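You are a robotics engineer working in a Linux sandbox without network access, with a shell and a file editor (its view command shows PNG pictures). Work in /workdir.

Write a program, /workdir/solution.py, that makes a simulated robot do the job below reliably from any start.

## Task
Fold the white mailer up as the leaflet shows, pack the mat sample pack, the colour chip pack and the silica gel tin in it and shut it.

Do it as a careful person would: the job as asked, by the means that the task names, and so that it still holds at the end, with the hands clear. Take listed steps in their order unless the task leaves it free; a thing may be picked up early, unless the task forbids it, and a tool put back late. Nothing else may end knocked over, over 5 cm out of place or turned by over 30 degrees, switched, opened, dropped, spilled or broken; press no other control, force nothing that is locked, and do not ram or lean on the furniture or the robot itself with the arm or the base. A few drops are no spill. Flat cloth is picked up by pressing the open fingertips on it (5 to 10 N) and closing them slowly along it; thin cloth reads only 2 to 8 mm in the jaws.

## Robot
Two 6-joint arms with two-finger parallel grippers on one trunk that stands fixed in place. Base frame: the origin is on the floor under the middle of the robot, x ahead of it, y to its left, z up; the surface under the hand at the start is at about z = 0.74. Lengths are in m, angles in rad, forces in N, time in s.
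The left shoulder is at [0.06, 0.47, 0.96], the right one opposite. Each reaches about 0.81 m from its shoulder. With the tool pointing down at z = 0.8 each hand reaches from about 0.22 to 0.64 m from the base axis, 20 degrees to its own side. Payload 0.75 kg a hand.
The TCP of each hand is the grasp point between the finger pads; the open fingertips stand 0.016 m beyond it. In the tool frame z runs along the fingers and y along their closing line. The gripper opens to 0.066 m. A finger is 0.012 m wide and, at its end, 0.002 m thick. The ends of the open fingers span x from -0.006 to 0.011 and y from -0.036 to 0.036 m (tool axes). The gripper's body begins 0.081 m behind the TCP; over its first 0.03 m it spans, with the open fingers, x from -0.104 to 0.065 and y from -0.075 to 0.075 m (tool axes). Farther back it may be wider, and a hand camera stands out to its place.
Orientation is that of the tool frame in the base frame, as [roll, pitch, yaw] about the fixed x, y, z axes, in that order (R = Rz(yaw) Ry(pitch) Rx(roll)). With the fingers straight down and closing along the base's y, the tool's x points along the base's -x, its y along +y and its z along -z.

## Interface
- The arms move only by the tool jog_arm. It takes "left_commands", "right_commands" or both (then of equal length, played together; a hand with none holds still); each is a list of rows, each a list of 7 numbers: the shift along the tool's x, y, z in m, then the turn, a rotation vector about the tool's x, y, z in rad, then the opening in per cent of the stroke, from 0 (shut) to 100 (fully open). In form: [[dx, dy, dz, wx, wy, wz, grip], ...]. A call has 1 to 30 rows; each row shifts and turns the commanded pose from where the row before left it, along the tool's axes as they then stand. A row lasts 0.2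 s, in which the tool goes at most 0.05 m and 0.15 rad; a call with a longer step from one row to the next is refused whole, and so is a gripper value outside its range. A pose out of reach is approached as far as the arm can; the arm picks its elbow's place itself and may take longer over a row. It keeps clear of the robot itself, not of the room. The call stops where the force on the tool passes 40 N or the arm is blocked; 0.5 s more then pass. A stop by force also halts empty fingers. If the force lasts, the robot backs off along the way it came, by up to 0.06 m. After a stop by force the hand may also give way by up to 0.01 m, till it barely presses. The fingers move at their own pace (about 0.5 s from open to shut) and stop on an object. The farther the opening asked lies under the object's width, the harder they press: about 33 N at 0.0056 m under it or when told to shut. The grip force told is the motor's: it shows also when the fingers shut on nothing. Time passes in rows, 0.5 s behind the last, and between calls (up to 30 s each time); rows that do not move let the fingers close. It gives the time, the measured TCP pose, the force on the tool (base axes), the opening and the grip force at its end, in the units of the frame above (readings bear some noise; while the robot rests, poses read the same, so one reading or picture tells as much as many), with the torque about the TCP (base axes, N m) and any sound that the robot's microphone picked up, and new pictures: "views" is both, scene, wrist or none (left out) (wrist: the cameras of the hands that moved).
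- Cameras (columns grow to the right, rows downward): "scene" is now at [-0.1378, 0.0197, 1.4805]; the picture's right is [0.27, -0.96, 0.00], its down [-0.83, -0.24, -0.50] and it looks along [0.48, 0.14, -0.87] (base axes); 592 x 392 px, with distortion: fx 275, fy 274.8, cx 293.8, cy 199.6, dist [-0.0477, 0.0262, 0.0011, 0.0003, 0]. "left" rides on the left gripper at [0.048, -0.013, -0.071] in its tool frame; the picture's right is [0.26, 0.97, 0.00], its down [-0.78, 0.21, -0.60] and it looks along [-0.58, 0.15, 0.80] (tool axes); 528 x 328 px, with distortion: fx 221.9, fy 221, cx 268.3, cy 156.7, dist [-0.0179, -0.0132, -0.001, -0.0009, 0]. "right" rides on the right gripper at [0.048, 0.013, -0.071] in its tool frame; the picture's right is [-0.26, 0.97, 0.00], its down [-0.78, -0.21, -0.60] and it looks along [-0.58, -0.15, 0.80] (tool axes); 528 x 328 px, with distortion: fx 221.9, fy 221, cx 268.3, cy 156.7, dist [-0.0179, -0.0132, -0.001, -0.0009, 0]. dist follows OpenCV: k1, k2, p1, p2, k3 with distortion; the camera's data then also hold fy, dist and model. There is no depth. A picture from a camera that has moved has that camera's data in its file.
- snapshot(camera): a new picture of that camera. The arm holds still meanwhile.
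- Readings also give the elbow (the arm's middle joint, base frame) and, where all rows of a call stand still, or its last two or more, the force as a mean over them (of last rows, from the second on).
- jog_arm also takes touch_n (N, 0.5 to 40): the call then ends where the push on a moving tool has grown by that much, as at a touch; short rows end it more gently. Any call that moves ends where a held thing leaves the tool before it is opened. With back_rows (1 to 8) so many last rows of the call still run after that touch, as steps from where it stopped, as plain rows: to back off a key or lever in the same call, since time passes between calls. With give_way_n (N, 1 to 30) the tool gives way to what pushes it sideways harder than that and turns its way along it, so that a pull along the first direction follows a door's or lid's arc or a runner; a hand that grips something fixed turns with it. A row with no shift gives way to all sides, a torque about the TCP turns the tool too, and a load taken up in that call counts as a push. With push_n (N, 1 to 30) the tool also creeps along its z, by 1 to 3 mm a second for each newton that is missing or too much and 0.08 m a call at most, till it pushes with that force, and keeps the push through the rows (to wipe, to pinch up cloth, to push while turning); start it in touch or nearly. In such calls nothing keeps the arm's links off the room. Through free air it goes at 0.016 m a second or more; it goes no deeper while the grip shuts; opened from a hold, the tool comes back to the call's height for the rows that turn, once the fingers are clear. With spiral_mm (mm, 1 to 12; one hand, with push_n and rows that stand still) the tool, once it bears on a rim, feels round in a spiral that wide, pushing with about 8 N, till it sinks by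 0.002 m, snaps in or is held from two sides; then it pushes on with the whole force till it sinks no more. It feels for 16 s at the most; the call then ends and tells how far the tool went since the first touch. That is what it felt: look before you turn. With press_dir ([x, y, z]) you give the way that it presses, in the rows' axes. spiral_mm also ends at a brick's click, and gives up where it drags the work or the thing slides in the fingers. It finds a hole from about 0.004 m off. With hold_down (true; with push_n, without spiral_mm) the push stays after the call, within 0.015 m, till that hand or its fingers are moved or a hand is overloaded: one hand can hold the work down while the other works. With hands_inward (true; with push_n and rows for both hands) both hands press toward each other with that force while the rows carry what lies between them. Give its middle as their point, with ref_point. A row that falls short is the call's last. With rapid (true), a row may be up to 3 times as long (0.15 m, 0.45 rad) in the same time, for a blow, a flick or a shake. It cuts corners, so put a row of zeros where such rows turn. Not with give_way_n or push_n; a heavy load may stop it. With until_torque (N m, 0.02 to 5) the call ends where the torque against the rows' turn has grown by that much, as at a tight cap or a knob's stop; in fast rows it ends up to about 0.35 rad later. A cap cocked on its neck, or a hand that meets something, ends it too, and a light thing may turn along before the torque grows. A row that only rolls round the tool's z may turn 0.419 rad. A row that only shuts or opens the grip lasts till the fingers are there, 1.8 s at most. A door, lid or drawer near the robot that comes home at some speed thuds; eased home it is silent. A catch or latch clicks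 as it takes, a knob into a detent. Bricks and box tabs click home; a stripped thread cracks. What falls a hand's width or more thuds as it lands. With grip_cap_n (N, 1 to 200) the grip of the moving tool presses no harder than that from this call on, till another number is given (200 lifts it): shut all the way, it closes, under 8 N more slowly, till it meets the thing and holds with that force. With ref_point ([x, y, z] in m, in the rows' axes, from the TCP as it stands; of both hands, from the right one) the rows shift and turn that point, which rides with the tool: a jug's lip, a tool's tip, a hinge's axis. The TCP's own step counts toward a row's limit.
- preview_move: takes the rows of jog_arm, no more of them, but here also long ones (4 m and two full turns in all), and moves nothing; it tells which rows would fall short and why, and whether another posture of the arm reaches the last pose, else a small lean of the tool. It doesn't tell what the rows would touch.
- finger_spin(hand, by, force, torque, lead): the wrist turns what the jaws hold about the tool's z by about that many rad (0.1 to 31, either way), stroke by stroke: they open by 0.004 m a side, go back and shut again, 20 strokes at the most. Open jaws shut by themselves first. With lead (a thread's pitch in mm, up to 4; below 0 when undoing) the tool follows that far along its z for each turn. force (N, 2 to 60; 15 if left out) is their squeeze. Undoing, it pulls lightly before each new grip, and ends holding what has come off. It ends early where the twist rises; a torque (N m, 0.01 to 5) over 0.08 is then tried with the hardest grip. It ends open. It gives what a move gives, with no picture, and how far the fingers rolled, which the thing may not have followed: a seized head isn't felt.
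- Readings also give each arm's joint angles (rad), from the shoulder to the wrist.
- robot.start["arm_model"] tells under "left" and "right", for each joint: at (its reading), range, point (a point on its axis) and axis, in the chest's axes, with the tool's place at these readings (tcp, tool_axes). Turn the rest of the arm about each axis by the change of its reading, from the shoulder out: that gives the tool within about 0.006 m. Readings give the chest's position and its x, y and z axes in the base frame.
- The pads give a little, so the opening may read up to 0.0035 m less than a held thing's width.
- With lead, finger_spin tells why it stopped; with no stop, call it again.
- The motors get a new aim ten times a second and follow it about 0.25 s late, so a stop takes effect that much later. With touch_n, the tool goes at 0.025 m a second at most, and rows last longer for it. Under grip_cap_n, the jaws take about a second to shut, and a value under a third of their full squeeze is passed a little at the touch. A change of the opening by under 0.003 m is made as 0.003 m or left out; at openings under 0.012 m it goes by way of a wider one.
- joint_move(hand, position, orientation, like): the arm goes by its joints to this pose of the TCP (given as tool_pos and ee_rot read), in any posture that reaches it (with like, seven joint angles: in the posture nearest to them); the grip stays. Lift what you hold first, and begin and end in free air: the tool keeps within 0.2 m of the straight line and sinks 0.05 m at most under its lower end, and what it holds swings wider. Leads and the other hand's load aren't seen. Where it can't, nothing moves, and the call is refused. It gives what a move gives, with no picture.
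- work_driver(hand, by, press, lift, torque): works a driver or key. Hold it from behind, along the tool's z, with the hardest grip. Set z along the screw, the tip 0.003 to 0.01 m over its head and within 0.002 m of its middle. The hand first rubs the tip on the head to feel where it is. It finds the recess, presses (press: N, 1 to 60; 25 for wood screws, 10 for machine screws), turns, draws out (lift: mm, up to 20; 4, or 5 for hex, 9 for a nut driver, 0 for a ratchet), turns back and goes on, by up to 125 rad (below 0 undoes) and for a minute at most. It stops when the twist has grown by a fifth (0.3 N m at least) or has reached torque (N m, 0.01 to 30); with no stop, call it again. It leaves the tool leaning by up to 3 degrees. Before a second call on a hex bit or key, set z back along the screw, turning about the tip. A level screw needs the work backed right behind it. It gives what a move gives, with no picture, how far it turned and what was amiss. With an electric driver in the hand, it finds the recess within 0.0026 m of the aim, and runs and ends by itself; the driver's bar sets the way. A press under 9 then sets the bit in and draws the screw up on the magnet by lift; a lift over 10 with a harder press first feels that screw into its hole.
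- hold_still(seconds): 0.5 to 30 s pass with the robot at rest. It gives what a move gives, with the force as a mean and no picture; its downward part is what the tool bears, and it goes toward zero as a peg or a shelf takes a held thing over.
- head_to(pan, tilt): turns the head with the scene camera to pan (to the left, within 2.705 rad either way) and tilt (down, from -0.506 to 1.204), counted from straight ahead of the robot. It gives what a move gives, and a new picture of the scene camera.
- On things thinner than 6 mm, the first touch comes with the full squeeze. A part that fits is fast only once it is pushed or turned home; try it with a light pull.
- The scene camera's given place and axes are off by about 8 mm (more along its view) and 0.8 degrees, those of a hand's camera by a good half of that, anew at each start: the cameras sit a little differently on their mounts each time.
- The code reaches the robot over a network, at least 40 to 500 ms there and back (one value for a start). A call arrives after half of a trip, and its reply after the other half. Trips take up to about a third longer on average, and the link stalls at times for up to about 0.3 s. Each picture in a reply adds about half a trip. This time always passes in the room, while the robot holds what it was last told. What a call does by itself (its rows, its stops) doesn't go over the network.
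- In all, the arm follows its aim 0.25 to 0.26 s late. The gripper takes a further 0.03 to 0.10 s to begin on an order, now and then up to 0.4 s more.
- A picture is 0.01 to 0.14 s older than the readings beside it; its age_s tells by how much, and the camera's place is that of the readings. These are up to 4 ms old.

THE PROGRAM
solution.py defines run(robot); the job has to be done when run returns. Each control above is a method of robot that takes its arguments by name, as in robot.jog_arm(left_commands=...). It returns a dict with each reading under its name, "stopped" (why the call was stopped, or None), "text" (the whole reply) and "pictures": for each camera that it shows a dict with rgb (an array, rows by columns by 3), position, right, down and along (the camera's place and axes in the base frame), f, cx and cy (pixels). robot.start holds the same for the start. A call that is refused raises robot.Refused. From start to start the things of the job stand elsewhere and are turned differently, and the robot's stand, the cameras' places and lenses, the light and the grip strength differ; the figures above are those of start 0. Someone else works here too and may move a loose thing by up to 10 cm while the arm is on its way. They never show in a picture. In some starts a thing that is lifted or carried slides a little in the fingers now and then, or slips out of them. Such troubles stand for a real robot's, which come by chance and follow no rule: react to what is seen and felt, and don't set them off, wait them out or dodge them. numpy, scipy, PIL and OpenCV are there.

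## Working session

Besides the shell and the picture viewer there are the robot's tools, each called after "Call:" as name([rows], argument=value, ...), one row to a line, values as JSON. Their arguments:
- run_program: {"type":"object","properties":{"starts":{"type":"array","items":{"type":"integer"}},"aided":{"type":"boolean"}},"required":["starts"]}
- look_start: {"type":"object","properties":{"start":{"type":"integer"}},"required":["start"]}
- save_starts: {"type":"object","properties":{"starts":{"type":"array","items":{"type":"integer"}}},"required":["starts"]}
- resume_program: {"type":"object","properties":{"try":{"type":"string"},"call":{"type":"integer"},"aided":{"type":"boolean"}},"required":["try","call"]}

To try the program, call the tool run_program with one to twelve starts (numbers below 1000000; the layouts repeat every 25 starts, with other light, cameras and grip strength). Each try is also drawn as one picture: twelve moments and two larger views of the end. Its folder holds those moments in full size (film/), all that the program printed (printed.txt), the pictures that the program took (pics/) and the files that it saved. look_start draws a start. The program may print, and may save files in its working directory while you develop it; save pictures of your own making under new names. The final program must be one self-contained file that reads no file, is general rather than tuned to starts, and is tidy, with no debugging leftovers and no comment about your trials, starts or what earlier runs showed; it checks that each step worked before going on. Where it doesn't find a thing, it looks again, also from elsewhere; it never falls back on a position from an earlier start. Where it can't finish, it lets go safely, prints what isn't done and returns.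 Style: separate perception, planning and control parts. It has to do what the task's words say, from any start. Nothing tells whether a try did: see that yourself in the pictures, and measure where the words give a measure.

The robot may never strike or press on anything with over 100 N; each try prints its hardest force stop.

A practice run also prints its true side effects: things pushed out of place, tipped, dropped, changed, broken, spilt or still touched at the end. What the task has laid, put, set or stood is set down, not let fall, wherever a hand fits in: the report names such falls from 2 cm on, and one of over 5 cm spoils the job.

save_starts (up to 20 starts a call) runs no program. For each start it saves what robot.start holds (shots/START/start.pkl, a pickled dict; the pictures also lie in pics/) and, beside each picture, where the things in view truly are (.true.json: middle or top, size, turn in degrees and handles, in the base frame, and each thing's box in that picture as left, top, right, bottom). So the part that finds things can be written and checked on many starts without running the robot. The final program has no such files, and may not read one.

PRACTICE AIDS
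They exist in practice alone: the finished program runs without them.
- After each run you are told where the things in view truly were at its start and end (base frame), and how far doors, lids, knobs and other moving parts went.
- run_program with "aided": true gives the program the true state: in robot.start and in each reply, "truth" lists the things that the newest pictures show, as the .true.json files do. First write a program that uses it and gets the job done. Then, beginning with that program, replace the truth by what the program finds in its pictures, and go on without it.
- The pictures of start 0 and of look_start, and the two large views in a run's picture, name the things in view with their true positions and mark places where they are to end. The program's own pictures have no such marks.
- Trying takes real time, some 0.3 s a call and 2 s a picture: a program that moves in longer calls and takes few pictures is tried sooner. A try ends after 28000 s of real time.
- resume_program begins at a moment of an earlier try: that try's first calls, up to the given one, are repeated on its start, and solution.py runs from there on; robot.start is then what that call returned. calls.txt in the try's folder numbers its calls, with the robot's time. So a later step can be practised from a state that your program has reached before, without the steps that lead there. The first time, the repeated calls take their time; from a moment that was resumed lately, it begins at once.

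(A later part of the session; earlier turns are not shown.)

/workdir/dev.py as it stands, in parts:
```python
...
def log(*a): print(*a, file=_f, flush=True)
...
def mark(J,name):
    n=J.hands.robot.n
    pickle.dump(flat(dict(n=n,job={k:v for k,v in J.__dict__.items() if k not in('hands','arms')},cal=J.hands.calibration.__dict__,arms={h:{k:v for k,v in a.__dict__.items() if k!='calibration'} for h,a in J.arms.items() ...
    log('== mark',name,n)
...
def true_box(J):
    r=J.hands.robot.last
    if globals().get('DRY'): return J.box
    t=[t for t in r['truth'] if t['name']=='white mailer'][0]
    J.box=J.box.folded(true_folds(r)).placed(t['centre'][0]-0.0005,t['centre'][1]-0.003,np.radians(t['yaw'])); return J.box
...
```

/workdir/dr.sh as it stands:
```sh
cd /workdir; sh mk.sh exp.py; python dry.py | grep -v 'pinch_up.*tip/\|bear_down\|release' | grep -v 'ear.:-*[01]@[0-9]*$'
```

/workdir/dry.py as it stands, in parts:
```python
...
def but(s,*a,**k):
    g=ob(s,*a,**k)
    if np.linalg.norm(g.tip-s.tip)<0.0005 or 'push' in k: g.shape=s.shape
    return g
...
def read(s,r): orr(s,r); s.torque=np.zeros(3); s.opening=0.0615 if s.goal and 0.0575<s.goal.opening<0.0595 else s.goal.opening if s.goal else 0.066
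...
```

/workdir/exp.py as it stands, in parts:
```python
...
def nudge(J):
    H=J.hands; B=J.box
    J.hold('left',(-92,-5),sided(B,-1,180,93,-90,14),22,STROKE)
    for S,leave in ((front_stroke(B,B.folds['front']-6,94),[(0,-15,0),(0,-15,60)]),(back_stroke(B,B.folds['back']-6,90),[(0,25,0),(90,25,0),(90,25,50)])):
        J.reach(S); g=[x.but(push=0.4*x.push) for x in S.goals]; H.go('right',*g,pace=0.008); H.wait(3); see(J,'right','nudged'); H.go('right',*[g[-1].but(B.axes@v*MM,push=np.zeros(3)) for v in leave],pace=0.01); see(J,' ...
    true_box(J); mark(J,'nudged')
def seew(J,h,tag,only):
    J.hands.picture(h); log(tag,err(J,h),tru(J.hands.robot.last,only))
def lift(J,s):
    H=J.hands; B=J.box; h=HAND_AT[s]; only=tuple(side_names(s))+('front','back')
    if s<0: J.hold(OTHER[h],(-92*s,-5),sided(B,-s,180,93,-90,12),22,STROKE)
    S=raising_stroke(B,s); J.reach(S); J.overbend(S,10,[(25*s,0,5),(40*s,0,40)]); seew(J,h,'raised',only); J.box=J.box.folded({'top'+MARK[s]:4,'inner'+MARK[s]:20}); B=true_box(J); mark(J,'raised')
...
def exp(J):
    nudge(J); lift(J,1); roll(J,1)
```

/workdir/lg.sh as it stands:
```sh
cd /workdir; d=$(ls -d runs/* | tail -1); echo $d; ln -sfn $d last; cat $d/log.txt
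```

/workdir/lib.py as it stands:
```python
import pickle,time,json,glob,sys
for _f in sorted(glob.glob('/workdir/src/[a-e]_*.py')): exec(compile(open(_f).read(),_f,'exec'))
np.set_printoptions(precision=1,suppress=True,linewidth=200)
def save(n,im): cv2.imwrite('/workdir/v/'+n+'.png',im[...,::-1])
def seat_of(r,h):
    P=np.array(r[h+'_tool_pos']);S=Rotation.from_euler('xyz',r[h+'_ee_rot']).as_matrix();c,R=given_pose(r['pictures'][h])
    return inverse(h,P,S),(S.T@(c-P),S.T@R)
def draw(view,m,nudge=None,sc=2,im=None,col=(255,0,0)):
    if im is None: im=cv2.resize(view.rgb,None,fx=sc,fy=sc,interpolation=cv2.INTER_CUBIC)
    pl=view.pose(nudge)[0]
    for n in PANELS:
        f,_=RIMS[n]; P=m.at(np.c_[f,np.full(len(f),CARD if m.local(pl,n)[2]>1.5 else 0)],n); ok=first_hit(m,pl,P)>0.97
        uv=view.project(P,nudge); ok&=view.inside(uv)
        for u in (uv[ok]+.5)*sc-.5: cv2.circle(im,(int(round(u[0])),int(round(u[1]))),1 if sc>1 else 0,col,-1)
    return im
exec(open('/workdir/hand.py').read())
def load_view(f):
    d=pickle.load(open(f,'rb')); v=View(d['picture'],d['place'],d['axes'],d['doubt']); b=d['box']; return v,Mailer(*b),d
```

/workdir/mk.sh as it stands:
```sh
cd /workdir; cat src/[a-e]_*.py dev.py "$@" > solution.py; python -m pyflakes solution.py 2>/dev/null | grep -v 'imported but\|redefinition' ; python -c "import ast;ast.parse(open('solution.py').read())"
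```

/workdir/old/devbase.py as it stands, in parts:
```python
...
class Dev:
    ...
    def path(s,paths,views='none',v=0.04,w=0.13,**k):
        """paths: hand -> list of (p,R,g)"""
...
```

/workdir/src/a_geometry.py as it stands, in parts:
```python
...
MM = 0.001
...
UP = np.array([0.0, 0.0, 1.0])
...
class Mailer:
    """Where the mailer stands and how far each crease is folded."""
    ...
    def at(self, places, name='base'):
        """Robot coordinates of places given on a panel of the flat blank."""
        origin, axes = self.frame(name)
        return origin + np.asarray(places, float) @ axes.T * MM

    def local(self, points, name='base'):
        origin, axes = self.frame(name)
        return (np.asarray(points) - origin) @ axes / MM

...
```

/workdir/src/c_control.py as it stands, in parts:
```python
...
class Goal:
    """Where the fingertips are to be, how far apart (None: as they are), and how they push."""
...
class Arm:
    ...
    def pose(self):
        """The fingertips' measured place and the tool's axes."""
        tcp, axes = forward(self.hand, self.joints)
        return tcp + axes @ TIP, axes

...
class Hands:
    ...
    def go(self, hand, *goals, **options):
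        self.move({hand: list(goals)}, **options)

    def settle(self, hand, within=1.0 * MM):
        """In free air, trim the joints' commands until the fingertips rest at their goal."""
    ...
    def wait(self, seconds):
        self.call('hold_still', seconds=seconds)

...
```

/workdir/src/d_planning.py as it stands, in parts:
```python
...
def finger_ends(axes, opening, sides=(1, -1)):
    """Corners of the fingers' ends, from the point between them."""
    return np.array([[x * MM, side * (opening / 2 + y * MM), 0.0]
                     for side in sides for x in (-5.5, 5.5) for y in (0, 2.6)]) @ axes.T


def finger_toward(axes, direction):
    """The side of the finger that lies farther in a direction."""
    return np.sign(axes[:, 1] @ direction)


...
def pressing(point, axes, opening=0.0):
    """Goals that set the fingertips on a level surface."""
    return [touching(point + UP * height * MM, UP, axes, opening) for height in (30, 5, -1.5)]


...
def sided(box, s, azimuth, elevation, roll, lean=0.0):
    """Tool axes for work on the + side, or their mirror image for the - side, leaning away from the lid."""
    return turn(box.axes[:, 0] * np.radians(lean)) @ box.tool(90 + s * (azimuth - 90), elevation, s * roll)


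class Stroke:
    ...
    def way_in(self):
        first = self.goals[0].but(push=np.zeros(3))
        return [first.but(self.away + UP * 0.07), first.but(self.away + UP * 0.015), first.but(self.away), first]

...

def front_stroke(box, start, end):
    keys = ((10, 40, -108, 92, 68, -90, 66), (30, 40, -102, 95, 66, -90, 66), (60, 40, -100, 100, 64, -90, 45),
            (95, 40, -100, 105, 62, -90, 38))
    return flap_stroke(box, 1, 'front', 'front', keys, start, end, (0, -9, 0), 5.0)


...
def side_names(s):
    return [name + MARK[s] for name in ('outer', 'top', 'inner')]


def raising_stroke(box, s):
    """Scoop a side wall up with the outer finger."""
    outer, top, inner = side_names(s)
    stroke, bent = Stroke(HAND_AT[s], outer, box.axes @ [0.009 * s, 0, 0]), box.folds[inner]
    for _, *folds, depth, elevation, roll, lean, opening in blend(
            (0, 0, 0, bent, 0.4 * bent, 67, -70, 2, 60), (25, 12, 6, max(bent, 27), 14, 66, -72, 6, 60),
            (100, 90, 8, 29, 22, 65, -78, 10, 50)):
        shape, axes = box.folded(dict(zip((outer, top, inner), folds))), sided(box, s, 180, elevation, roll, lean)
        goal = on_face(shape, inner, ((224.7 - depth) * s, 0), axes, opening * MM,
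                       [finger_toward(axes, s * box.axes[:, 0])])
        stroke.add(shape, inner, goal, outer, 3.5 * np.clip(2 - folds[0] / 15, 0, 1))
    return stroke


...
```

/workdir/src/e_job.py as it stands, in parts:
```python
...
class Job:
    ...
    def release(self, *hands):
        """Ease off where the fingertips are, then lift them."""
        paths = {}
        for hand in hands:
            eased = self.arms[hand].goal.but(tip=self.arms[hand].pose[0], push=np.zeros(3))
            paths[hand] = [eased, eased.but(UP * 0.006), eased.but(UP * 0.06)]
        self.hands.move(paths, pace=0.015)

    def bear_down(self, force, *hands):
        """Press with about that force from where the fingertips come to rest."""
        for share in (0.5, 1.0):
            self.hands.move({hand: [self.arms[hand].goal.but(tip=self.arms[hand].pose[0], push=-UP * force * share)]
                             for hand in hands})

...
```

```bash
cd /workdir && python - <<'E'
p='exp.py'; s=open(p).read()
s=s.replace("(-92,-5),sided(B,-1,180,93,-90,14)","(-92,3),sided(B,-1,180,93,-90,13)").replace("(-92*s,-5),sided(B,-s,180,93,-90,12)","(-92*s,3),sided(B,-s,180,93,-90,13)").replace("-6,94)","-6,93,68)")
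open(p,'w').write(s)
p='src/d_planning.py'; s=open(p).read()
s=s.replace("""def front_stroke(box, start, end):
    keys = ((10, 40, -108, 92, 68, -90, 66), (30, 40, -102, 95, 66, -90, 66), (60, 40, -100, 100, 64, -90, 45),
            (95, 40, -100, 105, 62, -90, 38))""","""def front_stroke(box, start, end, x=40):
    keys = ((10, x, -108, 92, 68, -90, 66), (30, x, -102, 95, 66, -90, 66), (60, x, -100, 100, 64, -90, 45),
            (95, x, -100, 105, 62, -90, 38))""")
open(p,'w').write(s)
E
sh dr.sh
```

```text
 JUMP 325 right reach:1306 gap:23@13
 JUMP 331 right reach:1306 gap:21@1
 call 334 nudge:1458 n10 room 0.34 l/cam/lid:1@9 l/cam/wing-:1@9
 call 336 nudge:1458 n18 room 0.39 l/cam/lid:1@0 l/cam/wing-:1@0
 call 347 reach:1309 n3 room 0.21 r/fing/inner+:-2@2
 call 348 roll:1469 n7 room 0.28 r/fing/inner+:-2@2
 call 355 roll:1470 n1 room 0.47 r/tip/outer+:-5@0 r/tip/inner+:-5@0 r/tip/front ear+:-4@0 r/fing/outer+:-4@0 r/fing/inner+:-4@0 r/fing/front ear+:-2@0 r/fing/top+:-1@0
```

Call:
resume_program(try="053_start7", call=319, aided=true)

```text
start 7: the program ran to its end; ended at 810 s after 57 calls; force stops 0; side effects: sm box is still touched; picture: runs/059_start7/film.png
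truly, at the start (base frame, m): white mailer middle [0.354, 0.041, 0.741], turned -92.0 degrees; mat sample pack middle [0.621, -0.254, 0.748], turned 118.0 degrees; white mailer inside top [0.358, 0.041, 0.743], turned -92.0 degrees; colour chip pack middle [0.417, 0.331, 0.748], turned -97.0 degrees; silica gel tin middle [0.554, 0.305, 0.748], turned -56.0 degrees; white mailer left inner wall middle [0.36, 0.237, 0.741], turned to 0.0 degrees (shut 90.0, open 0.0); white mailer right front ear middle [0.269, -0.075, 0.741], turned to -0.0 degrees (shut 90.0, open 0.0); white mailer right outer wall middle [0.351, -0.088, 0.741], turned to -0.0 degrees (shut 90.0, open 0.0); white mailer left wall top middle [0.359, 0.204, 0.741], turned to 0.0 degrees (shut 90.0, open 0.0); white mailer right wall top middle [0.35, -0.122, 0.741], turned to 0.0 degrees (shut 90.0, open 0.0); white mailer right inner wall middle [0.349, -0.155, 0.741], turned to 0.0 degrees (shut 90.0, open 0.0); white mailer front wall middle [0.272, 0.043, 0.741], turned to -0.0 degrees (shut 90.0, open 0.0); white mailer left back ear middle [0.439, 0.156, 0.741], turned to 0.0 degrees (shut 90.0, open 0.0); white mailer left outer wall middle [0.358, 0.17, 0.741], turned to -0.0 degrees (shut 90.0, open 0.0); white mailer left lid wing middle [0.522, 0.145, 0.741], turned to 0.0 degrees (shut 90.0, open 0.0); white mailer right back ear middle [0.433, -0.079, 0.741], turned to 0.0 degrees (shut 90.0, open 0.0)
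truly, at the end (base frame, m): white mailer middle [0.417, 0.005, 0.741], turned -90.0 degrees; mat sample pack middle [0.424, -0.427, 0.748], turned 0.0 degrees; white mailer inside top [0.421, 0.005, 0.743], turned -90.0 degrees; colour chip pack middle [0.417, 0.331, 0.748], turned -97.0 degrees; silica gel tin middle [0.554, 0.305, 0.748], turned -56.0 degrees; white mailer right front ear middle [0.385, -0.091, 0.773], turned to 87.4 degrees (shut 90.0, open 0.0); white mailer right back ear middle [0.45, -0.092, 0.773], turned to 84.4 degrees (shut 90.0, open 0.0); white mailer left outer wall middle [0.416, 0.134, 0.742], turned to 0.1 degrees (shut 90.0, open 0.0); white mailer left back ear middle [0.449, 0.104, 0.773], turned to 80.6 degrees (shut 90.0, open 0.0); white mailer right outer wall middle [0.418, -0.124, 0.742], turned to 0.1 degrees (shut 90.0, open 0.0); white mailer left front ear middle [0.36, 0.122, 0.77], turned to -0.6 degrees (shut 90.0, open 0.0); white mailer left wall top middle [0.416, 0.168, 0.742], turned to 0.9 degrees (shut 90.0, open 0.0); white mailer right wall top middle [0.418, -0.158, 0.742], turned to -1.5 degrees (shut 90.0, open 0.0); white mailer front wall middle [0.361, 0.004, 0.772], turned to 84.2 degrees (shut 90.0, open 0.0); white mailer right lid wing middle [0.472, -0.104, 0.853], turned to 5.3 degrees (shut 90.0, open 0.0); white mailer left inner wall middle [0.415, 0.199, 0.751], turned to 16.7 degrees (shut 90.0, open 0.0)
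truly, parts that move: white mailer left inner wall turns from 90 (shut) to 0 (open) degrees: 0 at the start, 0 to 16.7 on the way, 16.7 at the end; white mailer right front ear turns from 90 (shut) to 0 (open) degrees: -0 at the start, -0 to 95.2 on the way, 87.4 at the end; white mailer right outer wall turns from 90 (shut) to 0 (open) degrees: -0 at the start, -0 to 0.5 on the way, 0.1 at the end; white mailer left wall top turns from 90 (shut) to 0 (open) degrees: 0 at the start, 0 to 1 on the way, 0.9 at the end; white mailer right wall top turns from 90 (shut) to 0 (open) degrees: 0 at the start, -5.6 to 0.4 on the way, -1.5 at the end; white mailer right inner wall turns from 90 (shut) to 0 (open) degrees: 0 at the start, 0 to 16.5 on the way, 12.3 at the end; white mailer front wall turns from 90 (shut) to 0 (open) degrees: -0 at the start, -0 to 92.6 on the way, 84.2 at the end; white mailer left back ear turns from 90 (shut) to 0 (open) degrees: 0 at the start, 0 to 80.7 on the way, 80.6 at the end
```

```bash
cd /workdir && sh lg.sh
```

```text
runs/059_start7
nudged r e[ 0.6 -0.3  0.3] F[ 2.4 -3.8  0.2] box [417.   5. 741.] -90 t0 back=74 front=93 inner+=16 inner-=17 lid=9 top-=1 wing+=5
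left r e[ 1.2 -1.3 -2.7] F[ 0.8 -0.  -3. ] box [417.   5. 741.] -90 t0 back=74 front=84 inner-=17 lid=9 top-=1 wing+=5
nudged r e[ 2.   0.9 -0.4] F[-1.4  5.6 -2.4] box [417.   5. 741.] -90 t0 back=93 backE+=84 front=84 inner-=17 lid=11 top-=1 wing+=5
left r e[ 0.8 -2.2 -1.8] F[-0.9 -0.6 -2.7] box [417.   5. 741.] -90 t0 back=84 backE+=84 front=84 inner-=17 lid=9 top-=1 wing+=5
== mark nudged 342
held outer+ r e[-2.8 -0.5  0.7] F[ 1.9 -1.1  1.1] box [417.   5. 741.] -90 t0 back=84 front=84 inner-=17 lid=9 top-=1 wing+=5
raised r e[-0.8  1.  -0.1] F[-0.9  1.7 -2.8] box [417.   5. 741.] -90 t0 back=84 backE-=81 front=84 inner+=12
== mark raised 352
roll 0 71 6 14 w22 r e[-0.3 -3.2 -2.9] F[ 2.  -3.4  1.2] box [417.   5. 741.] -90 t0 backE+=84 backE-=81 front=84 frontE+=87 inner+=12 top+=-2
roll 4 90 12 20 w22 r e[-3.9 -6.6 -1.9] F[ 2.9 -3.8  1. ] box [417.   5. 741.] -90 t0 backE+=84 backE-=81 front=84 frontE+=87 top+=-2
roll 8 91 32 33 w24 r e[-2.6 -9.  -7.8] F[ 3.1 -2.6 -0.3] box [417.   5. 741.] -90 t0 backE+=84 backE-=81 front=84 frontE+=87 top+=-2
roll 12 90 60 36 w28 r e[ 6.4 -4.6 -8.9] F[ 2.6 -3.4  0.8] box [417.   5. 741.] -90 t0 backE+=84 backE-=81 front=84 frontE+=87 top+=-2
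roll 16 90 88 40 w28 r e[12.4  1.7 -8. ] F[ 2.4 -3.6  0.9] box [417.   5. 741.] -90 t0 backE+=84 backE-=81 front=84 frontE+=87 inner+=12 top+=-2
roll 20 90 92 60 w28 r e[ 3.7 -0.6 -3.4] F[ 2.8 -3.3  0.2] box [417.   5. 741.] -90 t0 backE+=84 backE-=81 front=84 frontE+=87 top+=-2
roll 24 90 90 86 w14 r e[ 0.2 -2.  -1.5] F[ 3.1 -2.9  0.8] box [417.   5. 741.] -90 t0 backE+=84 backE-=81 front=84 frontE+=89 top+=-2
squeeze w1.8 r e[ 0.2 -1.8 -1.9] F[ 4.  -4.   3.1] box [417.   5. 741.] -90 t0 backE+=84 backE-=81 front=84 frontE+=95 top+=-2
== mark squeezed 373
open r e[-0.4 -1.3 -1.7] F[ 2.7 -1.2  0.7] box [417.   5. 741.] -90 t0 backE+=84 backE-=81 front=84 frontE+=87 top+=-2
calls 376 time 67
```

```bash
cd /workdir && cat > t1.py <<'E'
from lib import *
B=Mailer(0.4155,0.001,-np.pi/2,{'front':15,'inner+':16})
for S,o in ((raising_stroke(B,1),B.axes[:,0]),(front_stroke(B,15,149),-B.axes[:,1])):
  for g in S.way_in()[1:]+S.goals[1:7]:
    e=g.tip+finger_ends(g.axes,g.opening,[finger_toward(g.axes,o)])
    print(B.local(e).round(0).tolist(),round(g.opening*1000),(B.axes.T@g.push).round(1))
print(B.local(B.at([224.7,0,0],'inner+')),B.local(B.at([40,-112.7,0],'front')))
E
python t1.py
```

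```text
[[226.0, -5.0, 19.0], [229.0, -6.0, 18.0], [230.0, 6.0, 17.0], [232.0, 5.0, 16.0]] 60 [0. 0. 0.]
[[226.0, -5.0, 4.0], [229.0, -6.0, 3.0], [230.0, 6.0, 2.0], [232.0, 5.0, 1.0]] 60 [0. 0. 0.]
[[217.0, -5.0, 4.0], [220.0, -6.0, 3.0], [221.0, 6.0, 2.0], [223.0, 5.0, 1.0]] 60 [0. 0. 0.]
[[215.0, -5.0, 14.0], [217.0, -6.0, 13.0], [218.0, 6.0, 13.0], [220.0, 5.0, 12.0]] 60 [-3.3  0.  -1.3]
[[211.0, -5.0, 24.0], [213.0, -6.0, 23.0], [214.0, 6.0, 24.0], [216.0, 5.0, 22.0]] 60 [-3.2 -0.  -1.5]
[[206.0, -5.0, 34.0], [208.0, -6.0, 33.0], [209.0, 6.0, 33.0], [211.0, 5.0, 32.0]] 60 [-3.   0.  -1.8]
[[200.0, -5.0, 42.0], [203.0, -6.0, 40.0], [203.0, 6.0, 41.0], [206.0, 5.0, 40.0]] 60 [-2.9 -0.  -2.1]
[[192.0, -5.0, 55.0], [195.0, -6.0, 54.0], [195.0, 6.0, 55.0], [198.0, 5.0, 54.0]] 59 [-2.2 -0.  -1.5]
[[183.0, -5.0, 67.0], [185.0, -6.0, 66.0], [186.0, 6.0, 67.0], [188.0, 5.0, 66.0]] 58 [-1.4 -0.  -0.2]
[[34.0, -115.0, 21.0], [35.0, -118.0, 20.0], [45.0, -115.0, 21.0], [46.0, -117.0, 20.0]] 66 [0. 0. 0.]
[[34.0, -115.0, 6.0], [35.0, -118.0, 5.0], [45.0, -115.0, 6.0], [46.0, -117.0, 5.0]] 66 [0. 0. 0.]
[[34.0, -106.0, 6.0], [35.0, -109.0, 5.0], [45.0, -106.0, 6.0], [46.0, -108.0, 5.0]] 66 [0. 0. 0.]
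[[34.0, -104.0, 11.0], [35.0, -106.0, 10.0], [45.0, -103.0, 11.0], [46.0, -106.0, 10.0]] 66 [ 0.   5.3 -0.2]
[[34.0, -101.0, 17.0], [35.0, -103.0, 16.0], [45.0, -100.0, 17.0], [46.0, -102.0, 16.0]] 66 [0.  6.  0.6]
[[34.0, -97.0, 23.0], [35.0, -100.0, 22.0], [45.0, -96.0, 23.0], [46.0, -99.0, 22.0]] 62 [0.  6.7 0.8]
[[34.0, -93.0, 29.0], [35.0, -96.0, 28.0], [45.0, -92.0, 29.0], [46.0, -94.0, 28.0]] 58 [0.  5.8 1.5]
[[34.0, -89.0, 34.0], [35.0, -91.0, 33.0], [45.0, -87.0, 34.0], [46.0, -90.0, 33.0]] 53 [0.  4.5 1.8]
[[34.0, -83.0, 39.0], [35.0, -86.0, 37.0], [45.0, -82.0, 39.0], [46.0, -84.0, 37.0]] 48 [0.  3.5 2.4]
[222.8  -0.   16.2] [  40.  -111.    15.6]
```

```bash
cd /workdir && sed -i 's/box.axes @ \[0.009 \* s, 0, 0\]/box.axes @ [0.02 * s, 0, 0]/; s/keys, start, end, (0, -9, 0), 5.0)/keys, start, end, (0, -18, 0), 5.0)/' src/d_planning.py && sed -i "s#^RESUME=.*#RESUME='059_start7/mark_nudged.pkl'#; s/    nudge(J); lift/    lift/" exp.py && sh dr.sh
```

```text
 call 345 reach:1307 n9 room 0.06 
 call 346 reach:1309 n3 room 0.09 
 call 353 reach:1309 n3 room 0.21 r/fing/inner+:-2@2
 call 354 roll:1469 n7 room 0.29 r/fing/inner+:-2@2
 call 359 roll:1469 n4 room 0.46 r/cam/wing+:5@2
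 call 361 roll:1470 n1 room 0.46 r/tip/outer+:-5@0 r/tip/inner+:-5@0 r/tip/front ear+:-4@0 r/fing/outer+:-4@0 r/fing/inner+:-4@0 r/fing/front ear+:-2@0 r/fing/top+:-1@0
```

Call:
resume_program(try="059_start7", call=342, aided=true)

```text
start 7: the program ran to its end; ended at 809 s after 34 calls; force stops 0; side effects: sm box is still touched; sm box right inner is still touched; picture: runs/060_start7/film.png
truly, at the start (base frame, m): white mailer middle [0.354, 0.041, 0.741], turned -92.0 degrees; mat sample pack middle [0.621, -0.254, 0.748], turned 118.0 degrees; white mailer inside top [0.358, 0.041, 0.743], turned -92.0 degrees; colour chip pack middle [0.417, 0.331, 0.748], turned -97.0 degrees; silica gel tin middle [0.554, 0.305, 0.748], turned -56.0 degrees; white mailer left inner wall middle [0.36, 0.237, 0.741], turned to 0.0 degrees (shut 90.0, open 0.0); white mailer right front ear middle [0.269, -0.075, 0.741], turned to -0.0 degrees (shut 90.0, open 0.0); white mailer right outer wall middle [0.351, -0.088, 0.741], turned to -0.0 degrees (shut 90.0, open 0.0); white mailer left wall top middle [0.359, 0.204, 0.741], turned to 0.0 degrees (shut 90.0, open 0.0); white mailer right wall top middle [0.35, -0.122, 0.741], turned to 0.0 degrees (shut 90.0, open 0.0); white mailer right inner wall middle [0.349, -0.155, 0.741], turned to 0.0 degrees (shut 90.0, open 0.0); white mailer front wall middle [0.272, 0.043, 0.741], turned to -0.0 degrees (shut 90.0, open 0.0); white mailer left back ear middle [0.439, 0.156, 0.741], turned to 0.0 degrees (shut 90.0, open 0.0); white mailer left outer wall middle [0.358, 0.17, 0.741], turned to -0.0 degrees (shut 90.0, open 0.0); white mailer left lid wing middle [0.522, 0.145, 0.741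], turned to 0.0 degrees (shut 90.0, open 0.0); white mailer right back ear middle [0.433, -0.079, 0.741], turned to 0.0 degrees (shut 90.0, open 0.0)
truly, at the end (base frame, m): white mailer middle [0.417, 0.005, 0.741], turned -90.0 degrees; mat sample pack middle [0.424, -0.427, 0.748], turned 0.0 degrees; white mailer inside top [0.421, 0.005, 0.743], turned -90.0 degrees; colour chip pack middle [0.417, 0.331, 0.748], turned -97.0 degrees; silica gel tin middle [0.554, 0.305, 0.748], turned -56.0 degrees; white mailer right inner wall middle [0.418, -0.074, 0.777], turned to 71.6 degrees (shut 90.0, open 0.0); white mailer right outer wall middle [0.418, -0.094, 0.772], turned to 88.3 degrees (shut 90.0, open 0.0); white mailer right wall top middle [0.418, -0.092, 0.803], turned to 81.9 degrees (shut 90.0, open 0.0); white mailer left outer wall middle [0.416, 0.134, 0.742], turned to 0.1 degrees (shut 90.0, open 0.0); white mailer left back ear middle [0.449, 0.104, 0.773], turned to 80.6 degrees (shut 90.0, open 0.0); white mailer left front ear middle [0.36, 0.123, 0.77], turned to -0.6 degrees (shut 90.0, open 0.0); white mailer left wall top middle [0.416, 0.168, 0.742], turned to 0.9 degrees (shut 90.0, open 0.0); white mailer right lid wing middle [0.473, -0.104, 0.853], turned to 5.3 degrees (shut 90.0, open 0.0); white mailer front wall middle [0.361, 0.005, 0.772], turned to 83.7 degrees (shut 90.0, open 0.0); white mailer left inner wall middle [0.415, 0.2, 0.751], turned to 16.7 degrees (shut 90.0, open 0.0); white mailer back wall middle [0.473, 0.006, 0.772], turned to 83.4 degrees (shut 90.0, open 0.0)
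truly, parts that move: white mailer left inner wall turns from 90 (shut) to 0 (open) degrees: 0 at the start, 0 to 16.7 on the way, 16.7 at the end; white mailer right front ear turns from 90 (shut) to 0 (open) degrees: -0 at the start, -0 to 111.2 on the way, 89.2 at the end; white mailer right outer wall turns from 90 (shut) to 0 (open) degrees: -0 at the start, -0 to 92.2 on the way, 88.3 at the end; white mailer left wall top turns from 90 (shut) to 0 (open) degrees: 0 at the start, 0 to 1 on the way, 0.9 at the end; white mailer right wall top turns from 90 (shut) to 0 (open) degrees: 0 at the start, 0 to 89.8 on the way, 81.9 at the end; white mailer right inner wall turns from 90 (shut) to 0 (open) degrees: 0 at the start, 0 to 80.9 on the way, 71.6 at the end; white mailer front wall turns from 90 (shut) to 0 (open) degrees: -0 at the start, -0 to 92.6 on the way, 83.7 at the end; white mailer left back ear turns from 90 (shut) to 0 (open) degrees: 0 at the start, 0 to 80.7 on the way, 80.6 at the end
```

```bash
cd /workdir && sh lg.sh
```

```text
runs/060_start7
held outer+ r e[-0.4  1.  -0.3] F[ 2.4 -0.7  1.1] box [417.   5. 741.] -90 t0 back=83 front=84 inner+=30 inner-=17 lid=9 top-=1 wing+=5
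raised r e[-0.6  0.6 -0.5] F[-1.5  1.1 -1.4] box [417.   5. 741.] -90 t0 back=83 backE-=81 front=84 inner+=19 outer+=51
== mark raised 352
roll 0 70 6 21 w25 r e[ 0.6 -3.4 -2.2] F[ 2.7 -2.8  0.8] box [417.   5. 741.] -90 t0 back=83 front=84 inner+=20 outer+=75 top+=2
roll 4 90 12 25 w22 r e[ 3.1 -2.2 -2.5] F[ 7.3 -4.6  3.3] box [417.   5. 741.] -90 t0 backE+=103 front=84 frontE+=107 inner+=25 outer+=92 top+=11
roll 8 91 32 33 w22 r e[ 2.7 -2.1 -2.8] F[ 6.4 -2.9  6.7] box [417.   5. 741.] -90 t0 backE+=107 backE-=81 front=84 frontE+=111 inner+=29 outer+=92 top+=47
roll 12 90 60 36 w28 r e[ 5.1 -1.9 -3.8] F[ 3.8 -3.3  5.9] box [417.   5. 741.] -90 t0 backE+=97 backE-=81 front=84 inner+=29 outer+=91 top+=82
roll 16 90 88 40 w29 r e[ 4.1  0.2 -0.8] F[ 1.2 -3.2  8.4] box [417.   5. 741.] -90 t0 backE+=94 backE-=81 front=84 inner+=43 outer+=90 top+=88
roll 20 90 92 60 w28 r e[ 1.1 -1.  -0.2] F[ 1.  -3.7  2.8] box [417.   5. 741.] -90 t0 backE-=81 front=84 frontE+=89 inner+=58 outer+=88 top+=90
roll 24 90 90 86 w18 r e[-0.9 -0.3  9.2] F[10.4 -9.8 17.2] box [417.   5. 741.] -90 t0 backE-=81 front=84 frontE+=90 inner+=79 outer+=90 top+=85
squeeze w18.0 r e[-1.   0.2  9.2] F[10.4 -9.  17.2] box [417.   5. 741.] -90 t0 backE-=81 front=84 frontE+=90 inner+=81 outer+=90 top+=84
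== mark squeezed 373
open r e[-1.9 -0.1  1.9] F[ 0.6 -0.2  2.2] box [417.   5. 741.] -90 t0 back=83 backE-=81 front=84 inner+=72 outer+=88 top+=82
calls 376 time 35
```

```bash
cd /workdir && cat >> exp.py <<'E'
def exp(J):
    H=J.hands; B=J.box; h='right'; s=1; only=tuple(side_names(s))+('front','back')
    g=J.arms[h].goal.but(push=np.zeros(3),opening=0.026); H.go(h,g); seew(J,h,'open',only)
    g=Goal(B.at([88,0,20]),sided(B,s,180,94,-90,12),0.026); H.go(h,g,pace=0.005); H.settle(h); seew(J,h,'set',only)
    for w in (20,16,12,0):
        g=Goal(B.at([100-max(w,10)/2,0,20.5]),sided(B,s,180,94,-90,12),w*MM); H.go(h,g,g,g); seew(J,h,f'w{w} {J.arms[h].opening*1000:.1f}',only)
    H.go(h,g.but(opening=0.03)); H.wait(2); seew(J,h,'open',only)
E
sed -i "s#^RESUME=.*#RESUME='060_start7/mark_squeezed.pkl'#" exp.py; sh dr.sh
```

```text
 call 374 exp:1476 n1 room 0.46 r/rail/inner+:-12@0
 call 375 exp:1477 n3 room 0.40 r/rail/inner+:-9@0 gap:12@2
 call 376 exp:1479 n3 room 0.41 r/rail/inner+:-3@0 gap:14@0
 call 377 exp:1479 n3 room 0.41 r/rail/inner+:-3@0
 call 378 exp:1479 n3 room 0.42 r/rail/inner+:-3@0
 call 379 exp:1479 n3 room 0.42 r/fing/front ear+:-3@0 r/tip/front ear+:-3@2 r/rail/inner+:-3@2
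 call 380 exp:1480 n1 room 0.42 r/rail/inner+:-3@0
```

Call:
resume_program(try="060_start7", call=373, aided=true)

```text
start 7: the program ran to its end; ended at 812 s after 8 calls; force stops 0; side effects: sm box is still touched; sm box right side is still touched; sm box right inner is still touched; picture: runs/061_start7/film.png
truly, at the start (base frame, m): white mailer middle [0.354, 0.041, 0.741], turned -92.0 degrees; mat sample pack middle [0.621, -0.254, 0.748], turned 118.0 degrees; white mailer inside top [0.358, 0.041, 0.743], turned -92.0 degrees; colour chip pack middle [0.417, 0.331, 0.748], turned -97.0 degrees; silica gel tin middle [0.554, 0.305, 0.748], turned -56.0 degrees; white mailer left inner wall middle [0.36, 0.237, 0.741], turned to 0.0 degrees (shut 90.0, open 0.0); white mailer right front ear middle [0.269, -0.075, 0.741], turned to -0.0 degrees (shut 90.0, open 0.0); white mailer right outer wall middle [0.351, -0.088, 0.741], turned to -0.0 degrees (shut 90.0, open 0.0); white mailer left wall top middle [0.359, 0.204, 0.741], turned to 0.0 degrees (shut 90.0, open 0.0); white mailer right wall top middle [0.35, -0.122, 0.741], turned to 0.0 degrees (shut 90.0, open 0.0); white mailer right inner wall middle [0.349, -0.155, 0.741], turned to 0.0 degrees (shut 90.0, open 0.0); white mailer front wall middle [0.272, 0.043, 0.741], turned to -0.0 degrees (shut 90.0, open 0.0); white mailer left back ear middle [0.439, 0.156, 0.741], turned to 0.0 degrees (shut 90.0, open 0.0); white mailer left outer wall middle [0.358, 0.17, 0.741], turned to -0.0 degrees (shut 90.0, open 0.0); white mailer left lid wing middle [0.522, 0.145, 0.741], turned to 0.0 degrees (shut 90.0, open 0.0); white mailer right back ear middle [0.433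, -0.079, 0.741], turned to 0.0 degrees (shut 90.0, open 0.0)
truly, at the end (base frame, m): white mailer middle [0.42, 0.007, 0.741], turned -88.0 degrees; mat sample pack middle [0.424, -0.427, 0.748], turned 0.0 degrees; white mailer inside top [0.424, 0.007, 0.743], turned -88.0 degrees; colour chip pack middle [0.417, 0.331, 0.748], turned -97.0 degrees; white mailer right inner wall middle [0.424, -0.079, 0.775], turned to 92.4 degrees (shut 90.0, open 0.0); white mailer right outer wall middle [0.424, -0.091, 0.772], turned to 89.1 degrees (shut 90.0, open 0.0); white mailer right front ear middle [0.391, -0.089, 0.773], turned to 89.3 degrees (shut 90.0, open 0.0); white mailer right wall top middle [0.424, -0.089, 0.803], turned to 75.4 degrees (shut 90.0, open 0.0); white mailer left back ear middle [0.45, 0.107, 0.773], turned to 80.5 degrees (shut 90.0, open 0.0); white mailer left outer wall middle [0.415, 0.136, 0.742], turned to 0.8 degrees (shut 90.0, open 0.0); white mailer left front ear middle [0.36, 0.123, 0.77], turned to -0.6 degrees (shut 90.0, open 0.0); white mailer left wall top middle [0.414, 0.17, 0.742], turned to 0.7 degrees (shut 90.0, open 0.0); white mailer front wall middle [0.364, 0.005, 0.772], turned to 83.5 degrees (shut 90.0, open 0.0); white mailer left inner wall middle [0.413, 0.202, 0.752], turned to 16.6 degrees (shut 90.0, open 0.0); white mailer back wall middle [0.476, 0.009, 0.772], turned to 83.3 degrees (shut 90.0, open 0.0); white mailer lid middle [0.478, 0.01, 0.853], turned to 8.9 degrees (shut 90.0, open 0.0)
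truly, parts that move: white mailer left inner wall turns from 90 (shut) to 0 (open) degrees: 0 at the start, 0 to 16.7 on the way, 16.6 at the end; white mailer right front ear turns from 90 (shut) to 0 (open) degrees: -0 at the start, -0 to 111.2 on the way, 89.3 at the end; white mailer right outer wall turns from 90 (shut) to 0 (open) degrees: -0 at the start, -0 to 92.2 on the way, 89.1 at the end; white mailer left wall top turns from 90 (shut) to 0 (open) degrees: 0 at the start, 0 to 1 on the way, 0.7 at the end; white mailer right wall top turns from 90 (shut) to 0 (open) degrees: 0 at the start, 0 to 89.8 on the way, 75.4 at the end; white mailer right inner wall turns from 90 (shut) to 0 (open) degrees: 0 at the start, 0 to 92.5 on the way, 92.4 at the end; white mailer front wall turns from 90 (shut) to 0 (open) degrees: -0 at the start, -0 to 84.1 on the way, 83.5 at the end; white mailer left back ear turns from 90 (shut) to 0 (open) degrees: 0 at the start, 0 to 80.6 on the way, 80.5 at the end
```

```bash
cd /workdir && sh lg.sh
```

```text
runs/061_start7
open r e[-2.  -0.5  2.6] F[ 0.4 -1.   2.3] box [417.   5. 741.] -90 t0 backE+=89 backE-=81 front=84 frontE+=89 inner+=76 outer+=89 top+=85
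set r e[ 0.8  0.5 -1.4] F[ 4.5 -2.8  1. ] box [418.   5. 741.] -89 t0 backE+=90 backE-=81 front=84 frontE+=90 inner+=75 outer+=90 top+=85
   ! 381 stopped in row 3 (right hand): the held thing left the tool; the commanded pose is now the measured one
Traceback (most recent call last):
  File "solution.py", line 1396, in run
    try: exp(J)
         ~~~^^^
  File "solution.py", line 1479, in exp
    g=Goal(B.at([100-max(w,10)/2,0,20.5]),sided(B,s,180,94,-90,12),w*MM); H.go(h,g,g,g); seew(J,h,f'w{w} {J.arms[h].opening*1000:.1f}',only)
                                                                          ~~~~^^^^^^^^^
  File "solution.py", line 755, in go
    self.move({hand: list(goals)}, **options)
    ~~~~~~~~~^^^^^^^^^^^^^^^^^^^^^^^^^^^^^^^^
  File "solution.py", line 752, in move
    self.check(reply, rows)
    ~~~~~~~~~~^^^^^^^^^^^^^
  File "solution.py", line 728, in check
    raise Trouble(f'a move ended early: {reply["stopped"] or "out of reach"}')
<run_path>.Trouble: a move ended early: stopped in row 3 (right hand): the held thing left the tool; the commanded pose is now the measured one

calls 381 time 6
```

```bash
cd /workdir && python - <<'E'
p='exp.py'; s=open(p).read()
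a=s.rindex("def exp(J)")
s=s[:a]+'''def tgo(J,h,*g,**k):
    try: J.hands.go(h,*g,**k)
    except Trouble as e: pass
def exp(J):
    H=J.hands; B=J.box; h='right'; s=1; only=tuple(side_names(s))+('front','back')
    g=J.arms[h].goal.but(push=np.zeros(3),opening=0.028); H.go(h,g); seew(J,h,'open',only)
    g=Goal(B.at([90,0,21]),sided(B,s,180,93,-90,12),0.028); H.go(h,g,pace=0.005); H.settle(h); seew(J,h,'set',only)
    for i in range(3):
        g=Goal(B.at([95,0,21.5]),sided(B,s,180,93,-90,12),0); tgo(J,h,g,g,g); seew(J,h,f'w {J.arms[h].opening*1000:.1f}',only)
    mark(J,'shut')
    tgo(J,h,g.but(opening=0.03)); H.wait(2); seew(J,h,'open',only)
'''
open(p,'w').write(s)
E
sh mk.sh exp.py
```

```text
(no output)
```

Call:
resume_program(try="060_start7", call=373, aided=true)

```text
start 7: the program ran to its end; ended at 819 s after 16 calls; force stops 0; side effects: sm box is still touched; sm box right inner is still touched; picture: runs/062_start7/film.png
truly, at the start (base frame, m): white mailer middle [0.354, 0.041, 0.741], turned -92.0 degrees; mat sample pack middle [0.621, -0.254, 0.748], turned 118.0 degrees; white mailer inside top [0.358, 0.041, 0.743], turned -92.0 degrees; colour chip pack middle [0.417, 0.331, 0.748], turned -97.0 degrees; silica gel tin middle [0.554, 0.305, 0.748], turned -56.0 degrees; white mailer left inner wall middle [0.36, 0.237, 0.741], turned to 0.0 degrees (shut 90.0, open 0.0); white mailer right front ear middle [0.269, -0.075, 0.741], turned to -0.0 degrees (shut 90.0, open 0.0); white mailer right outer wall middle [0.351, -0.088, 0.741], turned to -0.0 degrees (shut 90.0, open 0.0); white mailer left wall top middle [0.359, 0.204, 0.741], turned to 0.0 degrees (shut 90.0, open 0.0); white mailer right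 wall top middle [0.35, -0.122, 0.741], turned to 0.0 degrees (shut 90.0, open 0.0); white mailer right inner wall middle [0.349, -0.155, 0.741], turned to 0.0 degrees (shut 90.0, open 0.0); white mailer front wall middle [0.272, 0.043, 0.741], turned to -0.0 degrees (shut 90.0, open 0.0); white mailer left back ear middle [0.439, 0.156, 0.741], turned to 0.0 degrees (shut 90.0, open 0.0); white mailer left outer wall middle [0.358, 0.17, 0.741], turned to -0.0 degrees (shut 90.0, open 0.0); white mailer left lid wing middle [0.522, 0.145, 0.741], turned to 0.0 degrees (shut 90.0, open 0.0); white mailer right back ear middle [0.433, -0.079, 0.741], turned to 0.0 degrees (shut 90.0, open 0.0)
truly, at the end (base frame, m): white mailer middle [0.419, 0.007, 0.741], turned -89.0 degrees; mat sample pack middle [0.424, -0.427, 0.748], turned 0.0 degrees; white mailer inside top [0.423, 0.007, 0.743], turned -89.0 degrees; colour chip pack middle [0.417, 0.331, 0.748], turned -97.0 degrees; white mailer right outer wall middle [0.421, -0.092, 0.772], turned to 88.9 degrees (shut 90.0, open 0.0); white mailer right inner wall middle [0.421, -0.078, 0.776], turned to 97.4 degrees (shut 90.0, open 0.0); white mailer right wall top middle [0.421, -0.089, 0.804], turned to 68.3 degrees (shut 90.0, open 0.0); white mailer left outer wall middle [0.416, 0.136, 0.742], turned to 0.7 degrees (shut 90.0, open 0.0); white mailer left back ear middle [0.45, 0.106, 0.773], turned to 80.5 degrees (shut 90.0, open 0.0); white mailer left front ear middle [0.36, 0.123, 0.77], turned to -0.6 degrees (shut 90.0, open 0.0); white mailer left wall top middle [0.415, 0.17, 0.742], turned to 0.7 degrees (shut 90.0, open 0.0); white mailer front wall middle [0.363, 0.005, 0.772], turned to 83.6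 degrees (shut 90.0, open 0.0); white mailer left inner wall middle [0.415, 0.201, 0.752], turned to 16.6 degrees (shut 90.0, open 0.0); white mailer back wall middle [0.475, 0.008, 0.772], turned to 83.4 degrees (shut 90.0, open 0.0); white mailer lid middle [0.477, 0.008, 0.853], turned to 8.8 degrees (shut 90.0, open 0.0); white mailer tuck flap middle [0.474, 0.008, 0.931], turned to -0.0 degrees (shut 90.0, open 0.0)
truly, parts that move: white mailer left inner wall turns from 90 (shut) to 0 (open) degrees: 0 at the start, 0 to 16.7 on the way, 16.6 at the end; white mailer right front ear turns from 90 (shut) to 0 (open) degrees: -0 at the start, -0 to 90 on the way, 89.2 at the end; white mailer right outer wall turns from 90 (shut) to 0 (open) degrees: -0 at the start, -0 to 90.4 on the way, 88.9 at the end; white mailer left wall top turns from 90 (shut) to 0 (open) degrees: 0 at the start, 0 to 0.9 on the way, 0.7 at the end; white mailer right wall top turns from 90 (shut) to 0 (open) degrees: 0 at the start, 0 to 84.3 on the way, 68.3 at the end; white mailer right inner wall turns from 90 (shut) to 0 (open) degrees: 0 at the start, 0 to 111.4 on the way, 97.4 at the end; white mailer front wall turns from 90 (shut) to 0 (open) degrees: -0 at the start, -0 to 83.7 on the way, 83.6 at the end; white mailer left back ear turns from 90 (shut) to 0 (open) degrees: 0 at the start, 0 to 80.6 on the way, 80.5 at the end
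```

```bash
cd /workdir && sh lg.sh
```

```text
runs/062_start7
open r e[-2.3 -0.5  2.3] F[ 0.6 -0.8  2.1] box [417.   5. 741.] -90 t0 back=83 backE-=81 front=84 inner+=75 outer+=89 top+=84
set r e[ 0.5  0.4 -0.3] F[ 2.4 -2.1  1.8] box [417.   5. 741.] -89 t0 back=83 backE-=81 front=84 inner+=77 outer+=89 top+=83
w 8.5 r e[ 0.6  4.3 -0.5] F[-5.6  4.  -0.5] box [419.   7. 741.] -88 t0 back=83 backE-=80 front=84 inner+=111 outer+=90 top+=69
w 8.5 r e[ 0.7  4.1 -0.5] F[-4.7  3.6 -0.5] box [419.   7. 742.] -89 t0 back=83 backE-=80 front=84 inner+=111 outer+=90 top+=69
w 8.5 r e[ 0.7  3.9 -0.4] F[-4.9  2.6  0.1] box [419.   7. 742.] -89 t0 back=83 backE-=80 front=84 inner+=111 outer+=90 top+=69
== mark shut 386
open r e[0.5 3.5 0.3] F[-3.7  3.1 -1.9] box [419.   7. 741.] -89 t0 back=83 backE-=80 front=84 inner+=98 outer+=89 top+=68
calls 389 time 13
```

```bash
cd /workdir && python - <<'E'
p='exp.py'; s=open(p).read()
a=s.rindex("def exp(J)")
s=s[:a]+'''def exp(J):
    H=J.hands; B=J.box; h='right'; s=1; only=tuple(side_names(s))+('front','back')
    g=J.arms[h].goal.but(tip=J.arms[h].pose[0],opening=0); tgo(J,h,g,g,g,grip_cap_n=15); log(H.robot.last['right_grasp_force']); seew(J,h,f'cap {J.arms[h].opening*1000:.1f}',only)
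    for f in (8,14,20,26):
        tgo(J,h,g.but(push=-UP*f),g.but(push=-UP*f)); seew(J,h,f'f{f} {J.arms[h].opening*1000:.1f}',only)
    tgo(J,h,g.but(tip=J.arms[h].pose[0])); tgo(J,h,J.arms[h].goal.but(opening=0.035),grip_cap_n=200); H.wait(2); seew(J,h,'open',only)
'''
s=s.replace("060_start7/mark_squeezed","062_start7/mark_shut")
open(p,'w').write(s)
E
sh mk.sh exp.py
```

```text
(no output)
```

Call:
resume_program(try="062_start7", call=386, aided=true)

```text
start 7: the program ran to its end; ended at 829 s after 14 calls; force stops 0; side effects: sm box is still touched; picture: runs/063_start7/film.png
truly, at the start (base frame, m): white mailer middle [0.354, 0.041, 0.741], turned -92.0 degrees; mat sample pack middle [0.621, -0.254, 0.748], turned 118.0 degrees; white mailer inside top [0.358, 0.041, 0.743], turned -92.0 degrees; colour chip pack middle [0.417, 0.331, 0.748], turned -97.0 degrees; silica gel tin middle [0.554, 0.305, 0.748], turned -56.0 degrees; white mailer left inner wall middle [0.36, 0.237, 0.741], turned to 0.0 degrees (shut 90.0, open 0.0); white mailer right front ear middle [0.269, -0.075, 0.741], turned to -0.0 degrees (shut 90.0, open 0.0); white mailer right outer wall middle [0.351, -0.088, 0.741], turned to -0.0 degrees (shut 90.0, open 0.0); white mailer left wall top middle [0.359, 0.204, 0.741], turned to 0.0 degrees (shut 90.0, open 0.0); white mailer right wall top middle [0.35, -0.122, 0.741], turned to 0.0 degrees (shut 90.0, open 0.0); white mailer right inner wall middle [0.349, -0.155, 0.741], turned to 0.0 degrees (shut 90.0, open 0.0); white mailer front wall middle [0.272, 0.043, 0.741], turned to -0.0 degrees (shut 90.0, open 0.0); white mailer left back ear middle [0.439, 0.156, 0.741], turned to 0.0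 degrees (shut 90.0, open 0.0); white mailer left outer wall middle [0.358, 0.17, 0.741], turned to -0.0 degrees (shut 90.0, open 0.0); white mailer left lid wing middle [0.522, 0.145, 0.741], turned to 0.0 degrees (shut 90.0, open 0.0); white mailer right back ear middle [0.433, -0.079, 0.741], turned to 0.0 degrees (shut 90.0, open 0.0)
truly, at the end (base frame, m): white mailer middle [0.42, 0.007, 0.741], turned -88.0 degrees; mat sample pack middle [0.424, -0.427, 0.748], turned 0.0 degrees; white mailer inside top [0.424, 0.007, 0.743], turned -88.0 degrees; colour chip pack middle [0.417, 0.331, 0.748], turned -97.0 degrees; white mailer right inner wall middle [0.424, -0.084, 0.774], turned to 104.3 degrees (shut 90.0, open 0.0); white mailer right outer wall middle [0.424, -0.091, 0.772], turned to 89.7 degrees (shut 90.0, open 0.0); white mailer right wall top middle [0.424, -0.088, 0.803], turned to 74.8 degrees (shut 90.0, open 0.0); white mailer right back ear middle [0.457, -0.087, 0.773], turned to 89.4 degrees (shut 90.0, open 0.0); white mailer left outer wall middle [0.416, 0.136, 0.742], turned to 0.7 degrees (shut 90.0, open 0.0); white mailer left back ear middle [0.45, 0.107, 0.773], turned to 80.5 degrees (shut 90.0, open 0.0); white mailer left front ear middle [0.36, 0.123, 0.77], turned to -0.6 degrees (shut 90.0, open 0.0); white mailer left wall top middle [0.414, 0.17, 0.742], turned to 0.7 degrees (shut 90.0, open 0.0); white mailer front wall middle [0.365, 0.005, 0.772], turned to 83.6 degrees (shut 90.0, open 0.0); white mailer left inner wall middle [0.413, 0.202, 0.752], turned to 16.6 degrees (shut 90.0, open 0.0); white mailer back wall middle [0.476, 0.009, 0.772], turned to 83.4 degrees (shut 90.0, open 0.0); white mailer lid middle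 [0.478, 0.009, 0.853], turned to 8.8 degrees (shut 90.0, open 0.0)
truly, parts that move: white mailer left inner wall turns from 90 (shut) to 0 (open) degrees: 0 at the start, 0 to 16.7 on the way, 16.6 at the end; white mailer right front ear turns from 90 (shut) to 0 (open) degrees: -0 at the start, -0 to 90 on the way, 89.8 at the end; white mailer right outer wall turns from 90 (shut) to 0 (open) degrees: -0 at the start, -0 to 90.4 on the way, 89.7 at the end; white mailer left wall top turns from 90 (shut) to 0 (open) degrees: 0 at the start, 0 to 0.9 on the way, 0.7 at the end; white mailer right wall top turns from 90 (shut) to 0 (open) degrees: 0 at the start, 0 to 84.3 on the way, 74.8 at the end; white mailer right inner wall turns from 90 (shut) to 0 (open) degrees: 0 at the start, 0 to 111.4 on the way, 104.3 at the end; white mailer front wall turns from 90 (shut) to 0 (open) degrees: -0 at the start, -0 to 83.7 on the way, 83.6 at the end; white mailer left back ear turns from 90 (shut) to 0 (open) degrees: 0 at the start, 0 to 80.6 on the way, 80.5 at the end
```

```bash
cd /workdir && sh lg.sh
```

```text
runs/063_start7
16.1
cap 9.0 r e[ 0.2 -0.2 -0.3] F[ 4.4 -5.   0.3] box [419.   7. 741.] -89 t0 back=83 backE-=80 front=84 inner+=111 outer+=90 top+=69
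f8 9.0 r e[ 0.2 -0.2 -0.4] F[ 1.8 -3.   4.1] box [419.   7. 741.] -89 t0 back=83 backE-=80 front=84 inner+=111 outer+=90 top+=69
f14 9.0 r e[ 0.2 -0.2 -0.5] F[-0.9  0.2  8.6] box [419.   7. 741.] -89 t0 back=83 backE-=80 front=84 inner+=111 outer+=90 top+=69
f20 9.0 r e[ 0.2 -0.1 -0.6] F[-0.3 -0.4 13.4] box [419.   7. 741.] -89 t0 back=83 backE-=80 front=84 inner+=110 outer+=90 top+=70
f26 9.0 r e[ 0.1  0.2 -1.2] F[-1.9  0.8 19.1] box [419.   7. 741.] -89 t0 back=83 backE-=80 front=84 inner+=106 outer+=90 top+=75
open r e[0.1 5.  3.3] F[-0.3  0.6 -1.3] box [420.   7. 741.] -88 t0 back=83 backE+=89 backE-=80 front=84 inner+=104 outer+=90 top+=75
calls 400 time 14
```

```bash
cd /workdir && python - <<'E'
p='exp.py'; s=open(p).read()
a=s.rindex("def exp(J)")
s=s[:a]+'''def exp(J):
    H=J.hands; B=J.box; h='right'; s=1; only=tuple(side_names(s))+('front','back')
    g=J.arms[h].goal.but(tip=J.arms[h].pose[0],opening=0); tgo(J,h,g,g,g,grip_cap_n=15); log(H.robot.last['right_grasp_force']); seew(J,h,f'cap {J.arms[h].opening*1000:.1f}',only)
    for f in (26,30,34,38,42):
        tgo(J,h,g.but(push=-UP*f),g.but(push=-UP*f)); seew(J,h,f'f{f} {J.arms[h].opening*1000:.1f}',only)
    tgo(J,h,g.but(tip=J.arms[h].pose[0])); tgo(J,h,J.arms[h].goal.but(opening=0.035),grip_cap_n=200); H.wait(2); seew(J,h,'open',only)
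    tgo(J,h,J.arms[h].goal.but(UP*0.07)); B=true_box(J); path=pressing(B.at([94,0,65]),sided(B,s,180,85,-90,12)); H.go(h,path[0],path[0],path[0]); H.settle(h); H.go(h,*path,pace=0.005); J.bear_down(32,h); seew(J,h,'pressed',only); J.release(h); seew(J,h,'released',only); mark(J,'locked+')
'''
open(p,'w').write(s)
E
sh mk.sh exp.py
```

```text
(no output)
```

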